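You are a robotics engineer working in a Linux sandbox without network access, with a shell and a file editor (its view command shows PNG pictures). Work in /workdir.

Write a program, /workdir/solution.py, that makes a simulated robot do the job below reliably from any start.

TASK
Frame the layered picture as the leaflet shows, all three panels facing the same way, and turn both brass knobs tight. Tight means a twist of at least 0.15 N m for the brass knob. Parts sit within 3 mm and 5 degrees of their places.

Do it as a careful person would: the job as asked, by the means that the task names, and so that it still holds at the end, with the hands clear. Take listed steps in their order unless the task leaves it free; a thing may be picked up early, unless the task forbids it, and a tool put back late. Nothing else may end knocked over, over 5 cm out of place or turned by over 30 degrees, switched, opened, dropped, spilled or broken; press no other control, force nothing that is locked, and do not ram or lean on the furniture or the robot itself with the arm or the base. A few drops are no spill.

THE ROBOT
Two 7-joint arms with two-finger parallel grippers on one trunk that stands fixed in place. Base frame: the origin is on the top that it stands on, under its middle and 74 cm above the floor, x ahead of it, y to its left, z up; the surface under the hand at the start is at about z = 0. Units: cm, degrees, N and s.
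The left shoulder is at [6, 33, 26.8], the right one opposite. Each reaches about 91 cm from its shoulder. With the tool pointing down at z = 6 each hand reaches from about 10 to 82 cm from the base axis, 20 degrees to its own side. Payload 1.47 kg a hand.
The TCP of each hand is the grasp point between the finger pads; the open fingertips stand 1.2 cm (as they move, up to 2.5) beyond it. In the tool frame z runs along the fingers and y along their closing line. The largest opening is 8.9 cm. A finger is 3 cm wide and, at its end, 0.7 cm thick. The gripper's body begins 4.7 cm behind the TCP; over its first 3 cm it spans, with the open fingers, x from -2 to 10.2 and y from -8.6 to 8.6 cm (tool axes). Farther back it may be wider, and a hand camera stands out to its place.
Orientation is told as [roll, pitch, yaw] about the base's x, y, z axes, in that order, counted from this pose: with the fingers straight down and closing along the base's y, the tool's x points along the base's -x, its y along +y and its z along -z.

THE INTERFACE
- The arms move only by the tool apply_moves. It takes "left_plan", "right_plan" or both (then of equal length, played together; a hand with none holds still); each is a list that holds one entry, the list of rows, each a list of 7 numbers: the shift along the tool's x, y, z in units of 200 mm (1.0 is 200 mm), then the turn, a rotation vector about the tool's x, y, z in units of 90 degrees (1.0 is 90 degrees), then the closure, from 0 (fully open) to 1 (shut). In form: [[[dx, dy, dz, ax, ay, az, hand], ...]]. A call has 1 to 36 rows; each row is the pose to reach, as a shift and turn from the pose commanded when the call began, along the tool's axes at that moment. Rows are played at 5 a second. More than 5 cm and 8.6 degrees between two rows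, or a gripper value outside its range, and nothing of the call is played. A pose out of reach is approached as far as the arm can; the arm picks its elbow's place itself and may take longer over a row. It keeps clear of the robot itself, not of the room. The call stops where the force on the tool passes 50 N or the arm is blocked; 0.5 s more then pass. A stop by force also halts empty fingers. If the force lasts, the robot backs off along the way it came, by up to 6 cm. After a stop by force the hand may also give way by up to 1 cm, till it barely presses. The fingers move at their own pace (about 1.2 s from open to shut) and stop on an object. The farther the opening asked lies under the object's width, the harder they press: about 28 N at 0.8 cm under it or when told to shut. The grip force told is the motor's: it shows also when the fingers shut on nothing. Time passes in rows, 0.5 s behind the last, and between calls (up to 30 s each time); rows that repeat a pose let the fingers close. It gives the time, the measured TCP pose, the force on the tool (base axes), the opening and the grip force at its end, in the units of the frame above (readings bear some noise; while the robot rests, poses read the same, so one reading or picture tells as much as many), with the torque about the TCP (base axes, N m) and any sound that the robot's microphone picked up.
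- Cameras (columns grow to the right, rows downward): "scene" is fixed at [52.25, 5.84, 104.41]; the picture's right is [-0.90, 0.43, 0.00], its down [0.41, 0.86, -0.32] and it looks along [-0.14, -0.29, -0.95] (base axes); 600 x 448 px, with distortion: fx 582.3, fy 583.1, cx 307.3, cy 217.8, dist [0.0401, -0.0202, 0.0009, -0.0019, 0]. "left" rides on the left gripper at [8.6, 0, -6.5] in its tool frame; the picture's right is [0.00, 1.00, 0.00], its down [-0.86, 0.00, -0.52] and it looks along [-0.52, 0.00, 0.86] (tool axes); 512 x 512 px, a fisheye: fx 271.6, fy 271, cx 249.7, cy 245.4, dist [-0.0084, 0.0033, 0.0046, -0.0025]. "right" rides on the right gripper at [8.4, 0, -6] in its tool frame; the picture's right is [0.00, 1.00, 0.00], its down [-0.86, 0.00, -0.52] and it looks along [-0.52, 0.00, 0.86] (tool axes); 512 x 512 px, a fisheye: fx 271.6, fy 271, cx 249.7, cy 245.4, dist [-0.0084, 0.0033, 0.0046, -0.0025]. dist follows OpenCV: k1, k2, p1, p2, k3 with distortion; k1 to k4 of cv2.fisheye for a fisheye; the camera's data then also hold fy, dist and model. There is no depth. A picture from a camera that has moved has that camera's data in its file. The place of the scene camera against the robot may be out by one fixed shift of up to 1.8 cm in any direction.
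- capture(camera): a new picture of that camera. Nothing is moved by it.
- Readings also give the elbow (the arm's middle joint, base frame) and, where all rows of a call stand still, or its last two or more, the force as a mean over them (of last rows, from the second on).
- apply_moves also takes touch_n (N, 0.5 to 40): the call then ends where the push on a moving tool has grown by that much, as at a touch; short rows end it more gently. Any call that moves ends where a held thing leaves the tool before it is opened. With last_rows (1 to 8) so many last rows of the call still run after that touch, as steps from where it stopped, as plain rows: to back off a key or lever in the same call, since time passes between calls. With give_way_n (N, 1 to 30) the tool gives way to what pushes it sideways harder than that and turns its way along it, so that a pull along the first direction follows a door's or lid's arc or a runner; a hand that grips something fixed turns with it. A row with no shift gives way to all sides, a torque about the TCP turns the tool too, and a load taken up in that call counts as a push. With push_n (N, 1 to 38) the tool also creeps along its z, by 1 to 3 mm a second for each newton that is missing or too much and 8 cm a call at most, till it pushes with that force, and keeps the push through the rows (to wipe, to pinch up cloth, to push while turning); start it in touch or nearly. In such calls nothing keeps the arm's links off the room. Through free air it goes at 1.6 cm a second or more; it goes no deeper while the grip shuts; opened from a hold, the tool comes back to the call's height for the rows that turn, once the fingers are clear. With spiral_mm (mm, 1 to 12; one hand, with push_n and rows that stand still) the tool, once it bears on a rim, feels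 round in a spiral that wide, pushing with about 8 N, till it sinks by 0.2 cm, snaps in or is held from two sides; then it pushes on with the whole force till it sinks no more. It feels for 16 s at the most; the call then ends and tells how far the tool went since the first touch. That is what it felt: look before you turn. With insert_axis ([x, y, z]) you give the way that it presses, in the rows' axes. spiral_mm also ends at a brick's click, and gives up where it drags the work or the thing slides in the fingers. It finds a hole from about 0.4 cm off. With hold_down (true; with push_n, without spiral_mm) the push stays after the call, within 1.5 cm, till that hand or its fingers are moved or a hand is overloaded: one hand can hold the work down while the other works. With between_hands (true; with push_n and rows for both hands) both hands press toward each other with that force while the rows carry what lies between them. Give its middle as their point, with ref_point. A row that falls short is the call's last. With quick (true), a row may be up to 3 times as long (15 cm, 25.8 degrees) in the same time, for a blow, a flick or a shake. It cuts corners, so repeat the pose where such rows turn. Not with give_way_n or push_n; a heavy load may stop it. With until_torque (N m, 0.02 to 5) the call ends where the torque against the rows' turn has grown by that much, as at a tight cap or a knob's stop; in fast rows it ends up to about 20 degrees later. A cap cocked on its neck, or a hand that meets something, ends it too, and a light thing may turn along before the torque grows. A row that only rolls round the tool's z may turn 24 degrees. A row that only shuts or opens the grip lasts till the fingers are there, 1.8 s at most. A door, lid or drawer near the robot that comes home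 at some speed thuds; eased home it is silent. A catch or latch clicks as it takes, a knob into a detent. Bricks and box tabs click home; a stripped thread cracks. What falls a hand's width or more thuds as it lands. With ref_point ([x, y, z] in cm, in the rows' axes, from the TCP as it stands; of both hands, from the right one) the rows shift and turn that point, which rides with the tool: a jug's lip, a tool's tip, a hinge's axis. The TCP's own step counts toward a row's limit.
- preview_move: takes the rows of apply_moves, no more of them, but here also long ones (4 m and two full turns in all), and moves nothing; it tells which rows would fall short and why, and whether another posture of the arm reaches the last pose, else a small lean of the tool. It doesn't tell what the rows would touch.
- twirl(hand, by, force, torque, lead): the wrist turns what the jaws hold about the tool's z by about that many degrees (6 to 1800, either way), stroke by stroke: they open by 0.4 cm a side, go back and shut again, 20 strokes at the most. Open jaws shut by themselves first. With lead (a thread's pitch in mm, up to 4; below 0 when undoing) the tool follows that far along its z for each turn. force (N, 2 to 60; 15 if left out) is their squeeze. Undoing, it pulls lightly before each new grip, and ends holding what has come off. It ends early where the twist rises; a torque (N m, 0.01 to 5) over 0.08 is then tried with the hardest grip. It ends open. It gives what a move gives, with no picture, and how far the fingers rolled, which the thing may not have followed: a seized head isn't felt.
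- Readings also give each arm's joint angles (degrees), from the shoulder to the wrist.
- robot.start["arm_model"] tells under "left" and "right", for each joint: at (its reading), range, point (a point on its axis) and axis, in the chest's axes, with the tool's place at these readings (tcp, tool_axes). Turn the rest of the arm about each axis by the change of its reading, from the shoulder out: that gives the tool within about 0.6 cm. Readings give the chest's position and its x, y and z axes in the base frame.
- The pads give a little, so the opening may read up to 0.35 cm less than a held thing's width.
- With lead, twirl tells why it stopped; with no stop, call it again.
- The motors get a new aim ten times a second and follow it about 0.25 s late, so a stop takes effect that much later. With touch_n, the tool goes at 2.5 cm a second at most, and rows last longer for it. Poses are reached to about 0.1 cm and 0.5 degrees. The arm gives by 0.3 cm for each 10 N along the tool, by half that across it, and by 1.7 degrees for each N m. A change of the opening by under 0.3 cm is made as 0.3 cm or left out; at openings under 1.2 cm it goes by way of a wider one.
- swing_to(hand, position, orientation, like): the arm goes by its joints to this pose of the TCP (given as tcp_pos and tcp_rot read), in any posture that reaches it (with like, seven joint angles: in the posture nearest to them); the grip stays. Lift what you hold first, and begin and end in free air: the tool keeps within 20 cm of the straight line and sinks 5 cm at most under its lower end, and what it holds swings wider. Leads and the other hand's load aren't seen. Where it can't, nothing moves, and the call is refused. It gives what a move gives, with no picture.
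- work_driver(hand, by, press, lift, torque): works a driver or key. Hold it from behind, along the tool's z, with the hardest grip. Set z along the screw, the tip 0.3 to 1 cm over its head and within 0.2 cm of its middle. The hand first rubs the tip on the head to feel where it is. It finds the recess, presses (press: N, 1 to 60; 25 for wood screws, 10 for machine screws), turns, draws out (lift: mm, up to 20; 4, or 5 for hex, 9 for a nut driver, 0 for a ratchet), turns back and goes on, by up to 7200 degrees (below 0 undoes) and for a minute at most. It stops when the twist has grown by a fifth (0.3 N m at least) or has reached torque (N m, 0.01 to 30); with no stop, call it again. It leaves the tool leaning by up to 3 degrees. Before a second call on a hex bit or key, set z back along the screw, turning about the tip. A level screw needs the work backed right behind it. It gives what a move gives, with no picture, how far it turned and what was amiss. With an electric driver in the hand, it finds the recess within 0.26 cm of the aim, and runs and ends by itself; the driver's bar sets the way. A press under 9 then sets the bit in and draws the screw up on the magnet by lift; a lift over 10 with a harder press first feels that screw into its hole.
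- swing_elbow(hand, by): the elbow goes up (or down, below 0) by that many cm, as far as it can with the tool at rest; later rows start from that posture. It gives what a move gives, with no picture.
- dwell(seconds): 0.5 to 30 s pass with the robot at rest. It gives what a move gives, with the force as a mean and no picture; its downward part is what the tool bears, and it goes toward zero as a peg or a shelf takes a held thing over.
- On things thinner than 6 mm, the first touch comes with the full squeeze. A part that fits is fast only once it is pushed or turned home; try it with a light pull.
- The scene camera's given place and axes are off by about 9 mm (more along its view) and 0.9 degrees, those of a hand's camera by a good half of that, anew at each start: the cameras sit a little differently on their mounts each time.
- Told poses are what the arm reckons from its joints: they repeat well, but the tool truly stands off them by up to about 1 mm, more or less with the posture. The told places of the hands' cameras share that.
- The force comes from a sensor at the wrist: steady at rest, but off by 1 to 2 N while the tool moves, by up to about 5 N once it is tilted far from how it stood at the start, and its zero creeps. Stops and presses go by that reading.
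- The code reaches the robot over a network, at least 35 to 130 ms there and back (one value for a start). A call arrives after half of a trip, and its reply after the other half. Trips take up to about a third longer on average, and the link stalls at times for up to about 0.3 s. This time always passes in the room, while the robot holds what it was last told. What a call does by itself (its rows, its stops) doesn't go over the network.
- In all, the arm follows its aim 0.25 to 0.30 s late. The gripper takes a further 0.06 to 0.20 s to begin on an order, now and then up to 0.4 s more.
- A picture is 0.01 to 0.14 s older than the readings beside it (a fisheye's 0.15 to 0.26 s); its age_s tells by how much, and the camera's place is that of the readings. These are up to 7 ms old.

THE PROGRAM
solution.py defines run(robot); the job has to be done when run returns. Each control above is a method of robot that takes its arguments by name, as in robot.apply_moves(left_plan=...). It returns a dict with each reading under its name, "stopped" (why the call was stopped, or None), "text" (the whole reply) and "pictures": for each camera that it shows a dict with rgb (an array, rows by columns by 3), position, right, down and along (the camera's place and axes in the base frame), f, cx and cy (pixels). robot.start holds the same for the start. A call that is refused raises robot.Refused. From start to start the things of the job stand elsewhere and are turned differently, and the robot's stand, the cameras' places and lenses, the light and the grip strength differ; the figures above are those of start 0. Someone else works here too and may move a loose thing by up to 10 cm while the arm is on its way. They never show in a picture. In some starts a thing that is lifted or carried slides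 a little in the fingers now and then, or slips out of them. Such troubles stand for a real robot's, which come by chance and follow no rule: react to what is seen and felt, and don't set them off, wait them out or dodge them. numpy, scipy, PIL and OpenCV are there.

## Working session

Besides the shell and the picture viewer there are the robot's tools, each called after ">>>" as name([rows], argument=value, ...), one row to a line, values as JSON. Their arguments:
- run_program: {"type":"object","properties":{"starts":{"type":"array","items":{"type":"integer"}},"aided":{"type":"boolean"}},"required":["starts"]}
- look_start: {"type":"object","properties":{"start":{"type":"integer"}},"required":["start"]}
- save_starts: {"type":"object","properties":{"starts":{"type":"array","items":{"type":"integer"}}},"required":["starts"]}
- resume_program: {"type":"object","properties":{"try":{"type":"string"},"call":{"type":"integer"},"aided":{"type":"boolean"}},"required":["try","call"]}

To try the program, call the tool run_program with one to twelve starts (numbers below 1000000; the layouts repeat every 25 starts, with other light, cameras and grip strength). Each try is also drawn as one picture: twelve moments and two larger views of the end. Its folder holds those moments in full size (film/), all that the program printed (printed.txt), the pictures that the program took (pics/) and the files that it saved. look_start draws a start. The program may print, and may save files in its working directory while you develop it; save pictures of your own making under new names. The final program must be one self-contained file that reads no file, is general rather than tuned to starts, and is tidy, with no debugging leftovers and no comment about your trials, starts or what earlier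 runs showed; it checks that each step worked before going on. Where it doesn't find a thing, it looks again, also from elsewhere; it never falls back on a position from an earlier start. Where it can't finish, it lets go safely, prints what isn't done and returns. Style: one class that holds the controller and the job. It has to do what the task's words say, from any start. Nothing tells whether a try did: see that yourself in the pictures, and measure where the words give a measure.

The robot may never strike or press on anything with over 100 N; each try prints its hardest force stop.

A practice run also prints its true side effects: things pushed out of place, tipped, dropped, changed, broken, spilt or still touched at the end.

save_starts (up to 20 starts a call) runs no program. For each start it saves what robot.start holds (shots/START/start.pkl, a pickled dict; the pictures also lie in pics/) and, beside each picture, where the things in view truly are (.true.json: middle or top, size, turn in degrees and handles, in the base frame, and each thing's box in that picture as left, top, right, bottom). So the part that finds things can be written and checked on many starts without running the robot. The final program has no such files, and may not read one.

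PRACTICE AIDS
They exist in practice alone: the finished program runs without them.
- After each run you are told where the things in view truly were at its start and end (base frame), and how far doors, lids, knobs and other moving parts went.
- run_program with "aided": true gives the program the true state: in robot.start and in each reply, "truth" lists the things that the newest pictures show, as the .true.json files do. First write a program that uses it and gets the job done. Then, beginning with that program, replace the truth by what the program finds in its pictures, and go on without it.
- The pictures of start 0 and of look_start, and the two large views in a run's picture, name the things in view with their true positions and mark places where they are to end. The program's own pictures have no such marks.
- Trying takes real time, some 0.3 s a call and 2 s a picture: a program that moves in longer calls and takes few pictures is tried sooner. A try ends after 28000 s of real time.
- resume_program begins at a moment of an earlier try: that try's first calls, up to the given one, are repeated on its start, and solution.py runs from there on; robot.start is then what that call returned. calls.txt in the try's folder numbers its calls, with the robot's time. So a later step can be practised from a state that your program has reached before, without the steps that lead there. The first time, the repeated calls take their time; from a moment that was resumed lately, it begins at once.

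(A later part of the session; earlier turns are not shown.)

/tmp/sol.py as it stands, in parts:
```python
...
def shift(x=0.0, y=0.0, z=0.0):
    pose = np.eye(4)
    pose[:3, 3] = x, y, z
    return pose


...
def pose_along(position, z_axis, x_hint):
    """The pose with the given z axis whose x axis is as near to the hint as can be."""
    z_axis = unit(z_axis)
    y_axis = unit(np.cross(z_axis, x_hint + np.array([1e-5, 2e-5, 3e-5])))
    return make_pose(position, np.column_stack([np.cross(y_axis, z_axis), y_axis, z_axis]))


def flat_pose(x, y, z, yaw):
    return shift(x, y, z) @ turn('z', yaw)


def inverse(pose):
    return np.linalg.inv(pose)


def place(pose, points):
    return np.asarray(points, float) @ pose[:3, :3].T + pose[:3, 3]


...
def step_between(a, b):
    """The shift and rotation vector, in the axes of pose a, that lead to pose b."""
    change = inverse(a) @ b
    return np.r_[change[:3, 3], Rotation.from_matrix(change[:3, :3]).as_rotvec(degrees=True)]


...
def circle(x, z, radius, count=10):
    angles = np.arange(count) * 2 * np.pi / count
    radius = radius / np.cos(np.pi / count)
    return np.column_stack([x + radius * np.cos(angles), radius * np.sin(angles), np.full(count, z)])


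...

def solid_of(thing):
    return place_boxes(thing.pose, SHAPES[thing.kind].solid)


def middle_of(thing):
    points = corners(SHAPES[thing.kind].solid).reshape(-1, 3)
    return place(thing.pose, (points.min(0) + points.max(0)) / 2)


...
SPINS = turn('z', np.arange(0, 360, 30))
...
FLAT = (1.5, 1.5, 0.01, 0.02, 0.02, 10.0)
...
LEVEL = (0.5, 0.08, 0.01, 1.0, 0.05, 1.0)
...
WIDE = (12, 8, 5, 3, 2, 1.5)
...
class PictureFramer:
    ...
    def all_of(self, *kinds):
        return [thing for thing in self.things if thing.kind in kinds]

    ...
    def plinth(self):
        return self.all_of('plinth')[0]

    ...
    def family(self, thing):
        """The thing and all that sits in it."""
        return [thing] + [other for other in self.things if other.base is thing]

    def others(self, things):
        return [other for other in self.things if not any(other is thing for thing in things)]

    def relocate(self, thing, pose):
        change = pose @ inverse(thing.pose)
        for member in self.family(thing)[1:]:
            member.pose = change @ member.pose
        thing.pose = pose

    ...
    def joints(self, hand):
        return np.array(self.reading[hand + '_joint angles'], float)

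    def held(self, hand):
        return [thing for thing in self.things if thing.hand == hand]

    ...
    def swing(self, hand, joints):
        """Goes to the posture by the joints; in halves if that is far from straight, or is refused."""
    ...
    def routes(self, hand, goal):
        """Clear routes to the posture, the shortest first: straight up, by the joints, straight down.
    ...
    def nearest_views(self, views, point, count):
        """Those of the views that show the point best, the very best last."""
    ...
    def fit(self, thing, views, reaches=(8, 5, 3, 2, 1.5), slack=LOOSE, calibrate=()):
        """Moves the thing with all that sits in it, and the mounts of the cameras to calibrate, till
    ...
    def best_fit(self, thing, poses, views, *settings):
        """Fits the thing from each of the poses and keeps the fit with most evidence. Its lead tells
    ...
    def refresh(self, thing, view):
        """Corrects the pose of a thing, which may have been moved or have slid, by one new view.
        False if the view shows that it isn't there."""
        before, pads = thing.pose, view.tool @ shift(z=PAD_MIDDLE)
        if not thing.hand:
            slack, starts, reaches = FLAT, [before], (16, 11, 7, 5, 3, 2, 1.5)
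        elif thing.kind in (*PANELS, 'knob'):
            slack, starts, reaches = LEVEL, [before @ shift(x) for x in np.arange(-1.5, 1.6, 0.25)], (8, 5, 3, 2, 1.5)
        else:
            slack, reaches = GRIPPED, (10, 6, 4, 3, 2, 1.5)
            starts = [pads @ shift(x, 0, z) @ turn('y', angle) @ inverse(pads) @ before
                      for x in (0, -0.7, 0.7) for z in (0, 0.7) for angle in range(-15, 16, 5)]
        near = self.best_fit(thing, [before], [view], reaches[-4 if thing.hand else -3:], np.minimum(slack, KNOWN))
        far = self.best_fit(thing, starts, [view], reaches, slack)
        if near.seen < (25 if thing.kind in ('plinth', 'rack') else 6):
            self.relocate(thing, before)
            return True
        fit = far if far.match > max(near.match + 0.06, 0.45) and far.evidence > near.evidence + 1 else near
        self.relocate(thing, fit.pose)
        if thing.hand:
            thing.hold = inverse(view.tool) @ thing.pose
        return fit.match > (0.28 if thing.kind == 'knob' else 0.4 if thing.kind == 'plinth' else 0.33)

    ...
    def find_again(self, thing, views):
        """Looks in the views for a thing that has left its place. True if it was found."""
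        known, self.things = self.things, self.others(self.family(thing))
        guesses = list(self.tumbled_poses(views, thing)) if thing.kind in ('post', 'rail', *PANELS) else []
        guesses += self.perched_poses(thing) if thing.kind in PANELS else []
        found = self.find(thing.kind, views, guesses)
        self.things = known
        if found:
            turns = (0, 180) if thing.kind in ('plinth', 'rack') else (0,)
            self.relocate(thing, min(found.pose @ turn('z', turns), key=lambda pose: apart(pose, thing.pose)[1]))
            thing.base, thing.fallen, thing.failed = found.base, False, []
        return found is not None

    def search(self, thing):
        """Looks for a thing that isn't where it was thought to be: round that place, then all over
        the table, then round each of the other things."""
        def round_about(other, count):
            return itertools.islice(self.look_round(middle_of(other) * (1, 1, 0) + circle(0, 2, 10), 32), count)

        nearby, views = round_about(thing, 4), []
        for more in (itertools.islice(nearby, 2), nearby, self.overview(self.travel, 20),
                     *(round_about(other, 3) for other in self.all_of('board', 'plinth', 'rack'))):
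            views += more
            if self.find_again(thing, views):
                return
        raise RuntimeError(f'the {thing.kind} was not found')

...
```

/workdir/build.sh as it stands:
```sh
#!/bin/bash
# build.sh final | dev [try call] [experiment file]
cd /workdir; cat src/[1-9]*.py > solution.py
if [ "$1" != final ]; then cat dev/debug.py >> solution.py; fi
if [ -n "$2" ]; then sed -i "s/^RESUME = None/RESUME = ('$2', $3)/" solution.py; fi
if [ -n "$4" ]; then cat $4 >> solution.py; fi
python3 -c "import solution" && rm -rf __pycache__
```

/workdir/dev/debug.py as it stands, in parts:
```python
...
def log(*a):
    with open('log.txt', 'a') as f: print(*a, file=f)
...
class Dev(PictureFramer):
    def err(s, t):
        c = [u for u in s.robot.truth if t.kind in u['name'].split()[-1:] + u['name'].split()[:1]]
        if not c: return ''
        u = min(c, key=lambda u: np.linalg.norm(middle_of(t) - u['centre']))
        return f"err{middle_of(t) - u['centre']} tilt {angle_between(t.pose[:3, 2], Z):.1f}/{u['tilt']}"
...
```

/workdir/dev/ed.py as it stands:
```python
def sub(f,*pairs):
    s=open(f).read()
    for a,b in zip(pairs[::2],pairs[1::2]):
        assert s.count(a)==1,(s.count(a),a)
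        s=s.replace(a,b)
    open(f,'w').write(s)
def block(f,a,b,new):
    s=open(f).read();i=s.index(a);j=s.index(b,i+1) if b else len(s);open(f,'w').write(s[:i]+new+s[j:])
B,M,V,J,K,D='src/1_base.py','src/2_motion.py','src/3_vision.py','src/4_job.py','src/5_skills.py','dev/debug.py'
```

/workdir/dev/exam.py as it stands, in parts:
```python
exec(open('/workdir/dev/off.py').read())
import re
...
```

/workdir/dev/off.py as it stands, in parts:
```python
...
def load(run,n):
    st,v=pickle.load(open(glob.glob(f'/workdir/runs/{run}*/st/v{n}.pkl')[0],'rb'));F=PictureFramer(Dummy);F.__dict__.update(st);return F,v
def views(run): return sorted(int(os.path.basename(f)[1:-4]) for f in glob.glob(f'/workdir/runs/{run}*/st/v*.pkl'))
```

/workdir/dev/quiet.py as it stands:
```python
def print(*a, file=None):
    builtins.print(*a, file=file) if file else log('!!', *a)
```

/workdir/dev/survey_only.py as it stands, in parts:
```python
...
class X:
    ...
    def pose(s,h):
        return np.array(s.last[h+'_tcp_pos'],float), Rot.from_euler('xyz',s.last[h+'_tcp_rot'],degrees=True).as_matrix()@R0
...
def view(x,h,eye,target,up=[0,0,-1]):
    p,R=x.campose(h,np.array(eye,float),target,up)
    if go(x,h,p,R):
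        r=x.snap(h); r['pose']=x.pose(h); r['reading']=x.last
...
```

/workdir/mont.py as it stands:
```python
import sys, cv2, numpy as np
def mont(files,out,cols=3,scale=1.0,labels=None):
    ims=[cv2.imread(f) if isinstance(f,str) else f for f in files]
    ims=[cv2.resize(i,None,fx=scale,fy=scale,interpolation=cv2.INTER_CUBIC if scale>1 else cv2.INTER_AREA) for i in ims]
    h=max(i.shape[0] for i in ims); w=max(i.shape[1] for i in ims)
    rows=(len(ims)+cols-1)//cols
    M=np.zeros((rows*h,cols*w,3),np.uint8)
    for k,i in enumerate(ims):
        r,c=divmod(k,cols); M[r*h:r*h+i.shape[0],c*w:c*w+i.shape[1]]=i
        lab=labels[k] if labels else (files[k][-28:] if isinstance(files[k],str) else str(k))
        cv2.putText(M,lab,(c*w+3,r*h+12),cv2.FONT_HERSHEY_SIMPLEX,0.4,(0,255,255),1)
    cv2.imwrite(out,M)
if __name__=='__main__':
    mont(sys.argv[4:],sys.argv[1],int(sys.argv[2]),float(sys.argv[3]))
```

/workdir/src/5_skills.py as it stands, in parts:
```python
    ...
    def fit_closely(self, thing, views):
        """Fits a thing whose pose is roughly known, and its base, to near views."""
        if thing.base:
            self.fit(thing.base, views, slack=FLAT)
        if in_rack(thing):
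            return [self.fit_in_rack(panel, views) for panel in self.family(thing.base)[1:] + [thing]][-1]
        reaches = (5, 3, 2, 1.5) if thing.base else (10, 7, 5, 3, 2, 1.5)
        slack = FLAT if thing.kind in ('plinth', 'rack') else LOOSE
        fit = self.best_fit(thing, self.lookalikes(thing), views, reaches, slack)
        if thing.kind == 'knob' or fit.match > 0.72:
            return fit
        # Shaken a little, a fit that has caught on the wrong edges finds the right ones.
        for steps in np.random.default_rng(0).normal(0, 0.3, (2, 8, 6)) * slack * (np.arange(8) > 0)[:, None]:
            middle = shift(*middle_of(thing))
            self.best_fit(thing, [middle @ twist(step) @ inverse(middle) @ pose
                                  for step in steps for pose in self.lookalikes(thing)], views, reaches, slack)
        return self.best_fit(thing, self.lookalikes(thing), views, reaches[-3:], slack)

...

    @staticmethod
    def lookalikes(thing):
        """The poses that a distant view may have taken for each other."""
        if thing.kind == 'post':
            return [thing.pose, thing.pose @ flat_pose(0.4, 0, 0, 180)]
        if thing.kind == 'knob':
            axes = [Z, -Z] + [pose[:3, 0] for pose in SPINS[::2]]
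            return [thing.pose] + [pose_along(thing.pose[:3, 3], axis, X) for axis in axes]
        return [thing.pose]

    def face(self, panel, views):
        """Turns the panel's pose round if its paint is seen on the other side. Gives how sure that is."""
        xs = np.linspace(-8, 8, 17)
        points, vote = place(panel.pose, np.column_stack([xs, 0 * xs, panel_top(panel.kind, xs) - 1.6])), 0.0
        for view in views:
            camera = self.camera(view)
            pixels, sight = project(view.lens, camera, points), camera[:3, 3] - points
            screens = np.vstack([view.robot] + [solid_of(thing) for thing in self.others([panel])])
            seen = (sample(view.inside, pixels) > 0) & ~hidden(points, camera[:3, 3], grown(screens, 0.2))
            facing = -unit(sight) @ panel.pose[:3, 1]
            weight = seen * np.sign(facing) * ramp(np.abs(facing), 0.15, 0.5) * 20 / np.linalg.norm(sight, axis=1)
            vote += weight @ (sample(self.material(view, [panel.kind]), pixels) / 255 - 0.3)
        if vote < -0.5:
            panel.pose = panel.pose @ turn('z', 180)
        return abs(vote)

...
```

View /workdir/v/a.png

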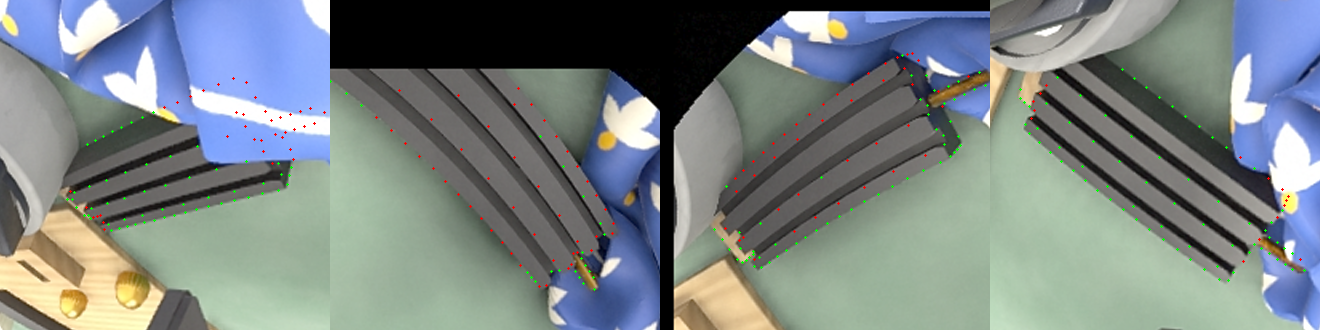

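```bash
cd /workdir && python3 - <<'E'
exec(open('/workdir/dev/ed.py').read())
sub(V,"""            slack, starts, reaches = LEVEL, [before @ shift(x) for x in np.arange(-1.5, 1.6, 0.25)], (8, 5, 3, 2, 1.5)
""","""            slack, reaches = LEVEL, (8, 5, 3, 2, 1.5)
            slid = step_between(view.tool @ inverse(thing.grasp.pose), before)[0]
            starts = [before @ shift(x - slid) for x in np.arange(-1.5, 1.6, 0.25)]
""","""for angle in range(-15, 16, 5)]
""","""for angle in range(-15, 16, 5)] + lookalikes(thing)
""")
block(K,"    @staticmethod\n    def lookalikes","    def face","")
s=open(K).read().replace('self.lookalikes(','lookalikes(');open(K,'w').write(s)
sub(B,"""def solid_of(thing):
""","""def lookalikes(thing):
    \"\"\"The poses that a distant view may have taken for each other.\"\"\"
    if thing.kind == 'post':
        return [thing.pose, thing.pose @ flat_pose(0.4, 0, 0, 180)]
    if thing.kind == 'knob':
        axes = [Z, -Z] + [pose[:3, 0] for pose in SPINS[::2]]
        return [thing.pose] + [pose_along(thing.pose[:3, 3], axis, X) for axis in axes]
    return [thing.pose]


def solid_of(thing):
""")
sub(J,"""        known, self.things = self.things, self.others(self.family(thing))
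""","""        if len(self.family(thing)) > 1:
            return self.find_laden(thing, self.nearest_views(views, middle_of(thing), 3))
        known, self.things = self.things, self.others([thing])
""","""    def search(self, thing):
""","""    def find_laden(self, base, views):
        \"\"\"Looks for a base with all that sits in it, in ever wider rings round its last place.\"\"\"
        before = base.pose
        for radius in np.arange(1.2, 12, 2):
            poses = [before @ flat_pose(*point, yaw) for point in circle(0, 0, radius, int(3 * radius) + 2) for yaw in (-7, 0, 7)]
            if self.best_fit(base, poses, views, (18, *WIDE), FLAT).match > 0.45:
                return True
        self.relocate(base, before)
        return False

    def search(self, thing):
""")
E
cat > t8.py <<'E'
exec(open('/workdir/dev/off.py').read())
run='039_start819'
V=[load(run,n)[1] for n in (693,696)]; 
for d in (np.eye(4),flat_pose(5,4,0,3)):
    F,_=load(run,696); F.relocate(F.plinth,F.plinth.pose@d); t=time.time()
    print(F.find_again(F.plinth,V),middle_of(F.plinth),time.time()-t, F.fit(F.plinth,V,(2,1.5),FLAT).match)
run='039_start821'; ns=views(run)
import re
n=int(re.search(r'#(\d+) examine meadow',open('runs/039_start821/log.txt').read())[1]); V=[load(run,k)[1] for k in ns[ns.index(n)-1:ns.index(n)+1]]
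for d in (flat_pose(1,4,0,3),flat_pose(-6,3,0,-5)):
    F,_=load(run,n); r=F.all_of('rack')[0]; b=r.pose; F.relocate(r,r.pose@d); t=time.time()
    print(F.find_again(r,V),step_between(b,r.pose),time.time()-t, F.fit(r,V,(2,1.5),FLAT).match)
F,v=load('039_start817',153); p=F.held('right')[0]; b=p.pose; print(F.refresh(p,v),step_between(b,p.pose))
F,v=load('039_start822',280); p=F.held('right')[0]; b=p.pose; print(F.refresh(p,v),step_between(b,p.pose))
E
python3 t8.py
cat > dev/e9.py <<'E'
def experiment(F, t, w):
    r = next(F.routes('right', w.joints)); q0 = F.joints('right')
    for q in np.linspace(q0, r[0][0], 12)[1:]:
        F.swing('right', q); F.robot.capture(camera='scene'); log('step', F.joints('right'), F.err(F.plinth))
    F.swing('right', q0); F.robot.capture(camera='scene'); log('back', F.joints('right'), F.err(F.plinth))
    F.swing('right', r[0][0]); log(F.reading['text'][:300]); F.robot.capture(camera='scene'); log('whole', F.joints('right'), F.err(F.plinth))
E
./build.sh dev 039_start819 650 dev/e9.py
```

```text
True [ 41.34 -50.05   1.41] 3.3749988079071045 0.7158792112551601
True [ 41.38 -49.99   1.42] 23.942089796066284 0.7103947271395266
True [-0.02 -0.03  0.03 -0.01  0.    0.2 ] 6.881249666213989 0.588443573253303
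True [-0.02 -0.03  0.    0.    0.    0.19] 11.258296728134155 0.5791552282891714
True [ 0.01  0.   -0.01  0.02  0.02  0.  ]
True [-2.04 -0.06  0.01 -0.26  0.01 -0.  ]
```

>>> resume_program(try="039_start819", call=650, aided=true)

```text
start 819: the program ran to its end; ended at 1158 s after 1 calls; force stops 0; side effects: none; picture: runs/040_start819/film.png
truly, at the start (base frame, cm): picture plinth middle [41.3, -48.1, 1.4], turned 31.0 degrees; frame post middle [69.4, -66.6, 1.8], turned 157.0 degrees; frame post middle [68.3, -43.5, 1.0], turned 32.0 degrees; frame rail middle [51.2, -70.5, 1.6], turned -42.0 degrees; meadow panel middle [16.4, -20.8, 3.7], turned -52.0 degrees; hills panel middle [12.3, -24.1, 5.4], turned -52.0 degrees; sky panel middle [20.5, -17.6, 7.2], turned -52.0 degrees; brass knob middle [61.0, -67.4, 2.0], turned -116.0 degrees; brass knob middle [67.1, -75.2, 1.2], turned -131.0 degrees; leaflet middle [48.6, -7.8, 13.3], turned -45.0 degrees; moulding board middle [56.2, -64.9, 1.3], turned -42.0 degrees; panel rack middle [16.4, -20.8, 1.2], turned -52.0 degrees
truly, at the end (base frame, cm): picture plinth middle [41.3, -48.1, 1.4], turned 31.0 degrees; frame post middle [33.2, -53.1, 9.6], turned -149.0 degrees; frame post middle [49.4, -43.2, 9.6], turned 31.0 degrees; frame rail middle [41.5, -48.1, 16.1], turned 31.0 degrees; meadow panel middle [40.6, -46.9, 5.5], turned -148.0 degrees; hills panel middle [51.3, -52.1, 2.2], turned -136.0 degrees; sky panel middle [42.0, -49.4, 9.0], turned -149.0 degrees; brass knob middle [41.8, -62.7, 2.0], turned -31.0 degrees; brass knob middle [63.0, -34.9, 1.2], turned -169.0 degrees; moulding board middle [56.2, -64.9, 1.3], turned -42.0 degrees; leaflet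 middle [48.6, -7.8, 13.3], turned -45.0 degrees
RuntimeError: the knob slipped out of the fingers
done 7 calls 651 pics 0 real 2 cpu 4
```

```bash
cd /workdir && ls && wc -l src/*.py && cat build.sh && ls runs | tail -20
```

```text
build.sh
dev
lg.sh
mont.py
pics
runs
shots
show.py
solution.py
src
start0
t.py
t2.py
t3.py
t4.py
t5.py
t6.py
t7.py
t8.py
t9.py
tab.py
tk.py
tp.py
v
   745 src/1_base.py
   381 src/2_motion.py
   395 src/3_vision.py
   192 src/4_job.py
   347 src/5_skills.py
  2060 total
#!/bin/bash
# build.sh final | dev [try call] [experiment file]
cd /workdir; cat src/[1-9]*.py > solution.py
if [ "$1" != final ]; then cat dev/debug.py >> solution.py; fi
if [ -n "$2" ]; then sed -i "s/^RESUME = None/RESUME = ('$2', $3)/" solution.py; fi
if [ -n "$4" ]; then cat $4 >> solution.py; fi
python3 -c "import solution" && rm -rf __pycache__
038_start709
038_start711
038_start713
038_start716
038_start720
038_start722
038_start724
039_start800
039_start801
039_start803
039_start805
039_start806
039_start810
039_start812
039_start816
039_start817
039_start819
039_start821
039_start822
040_start819
```

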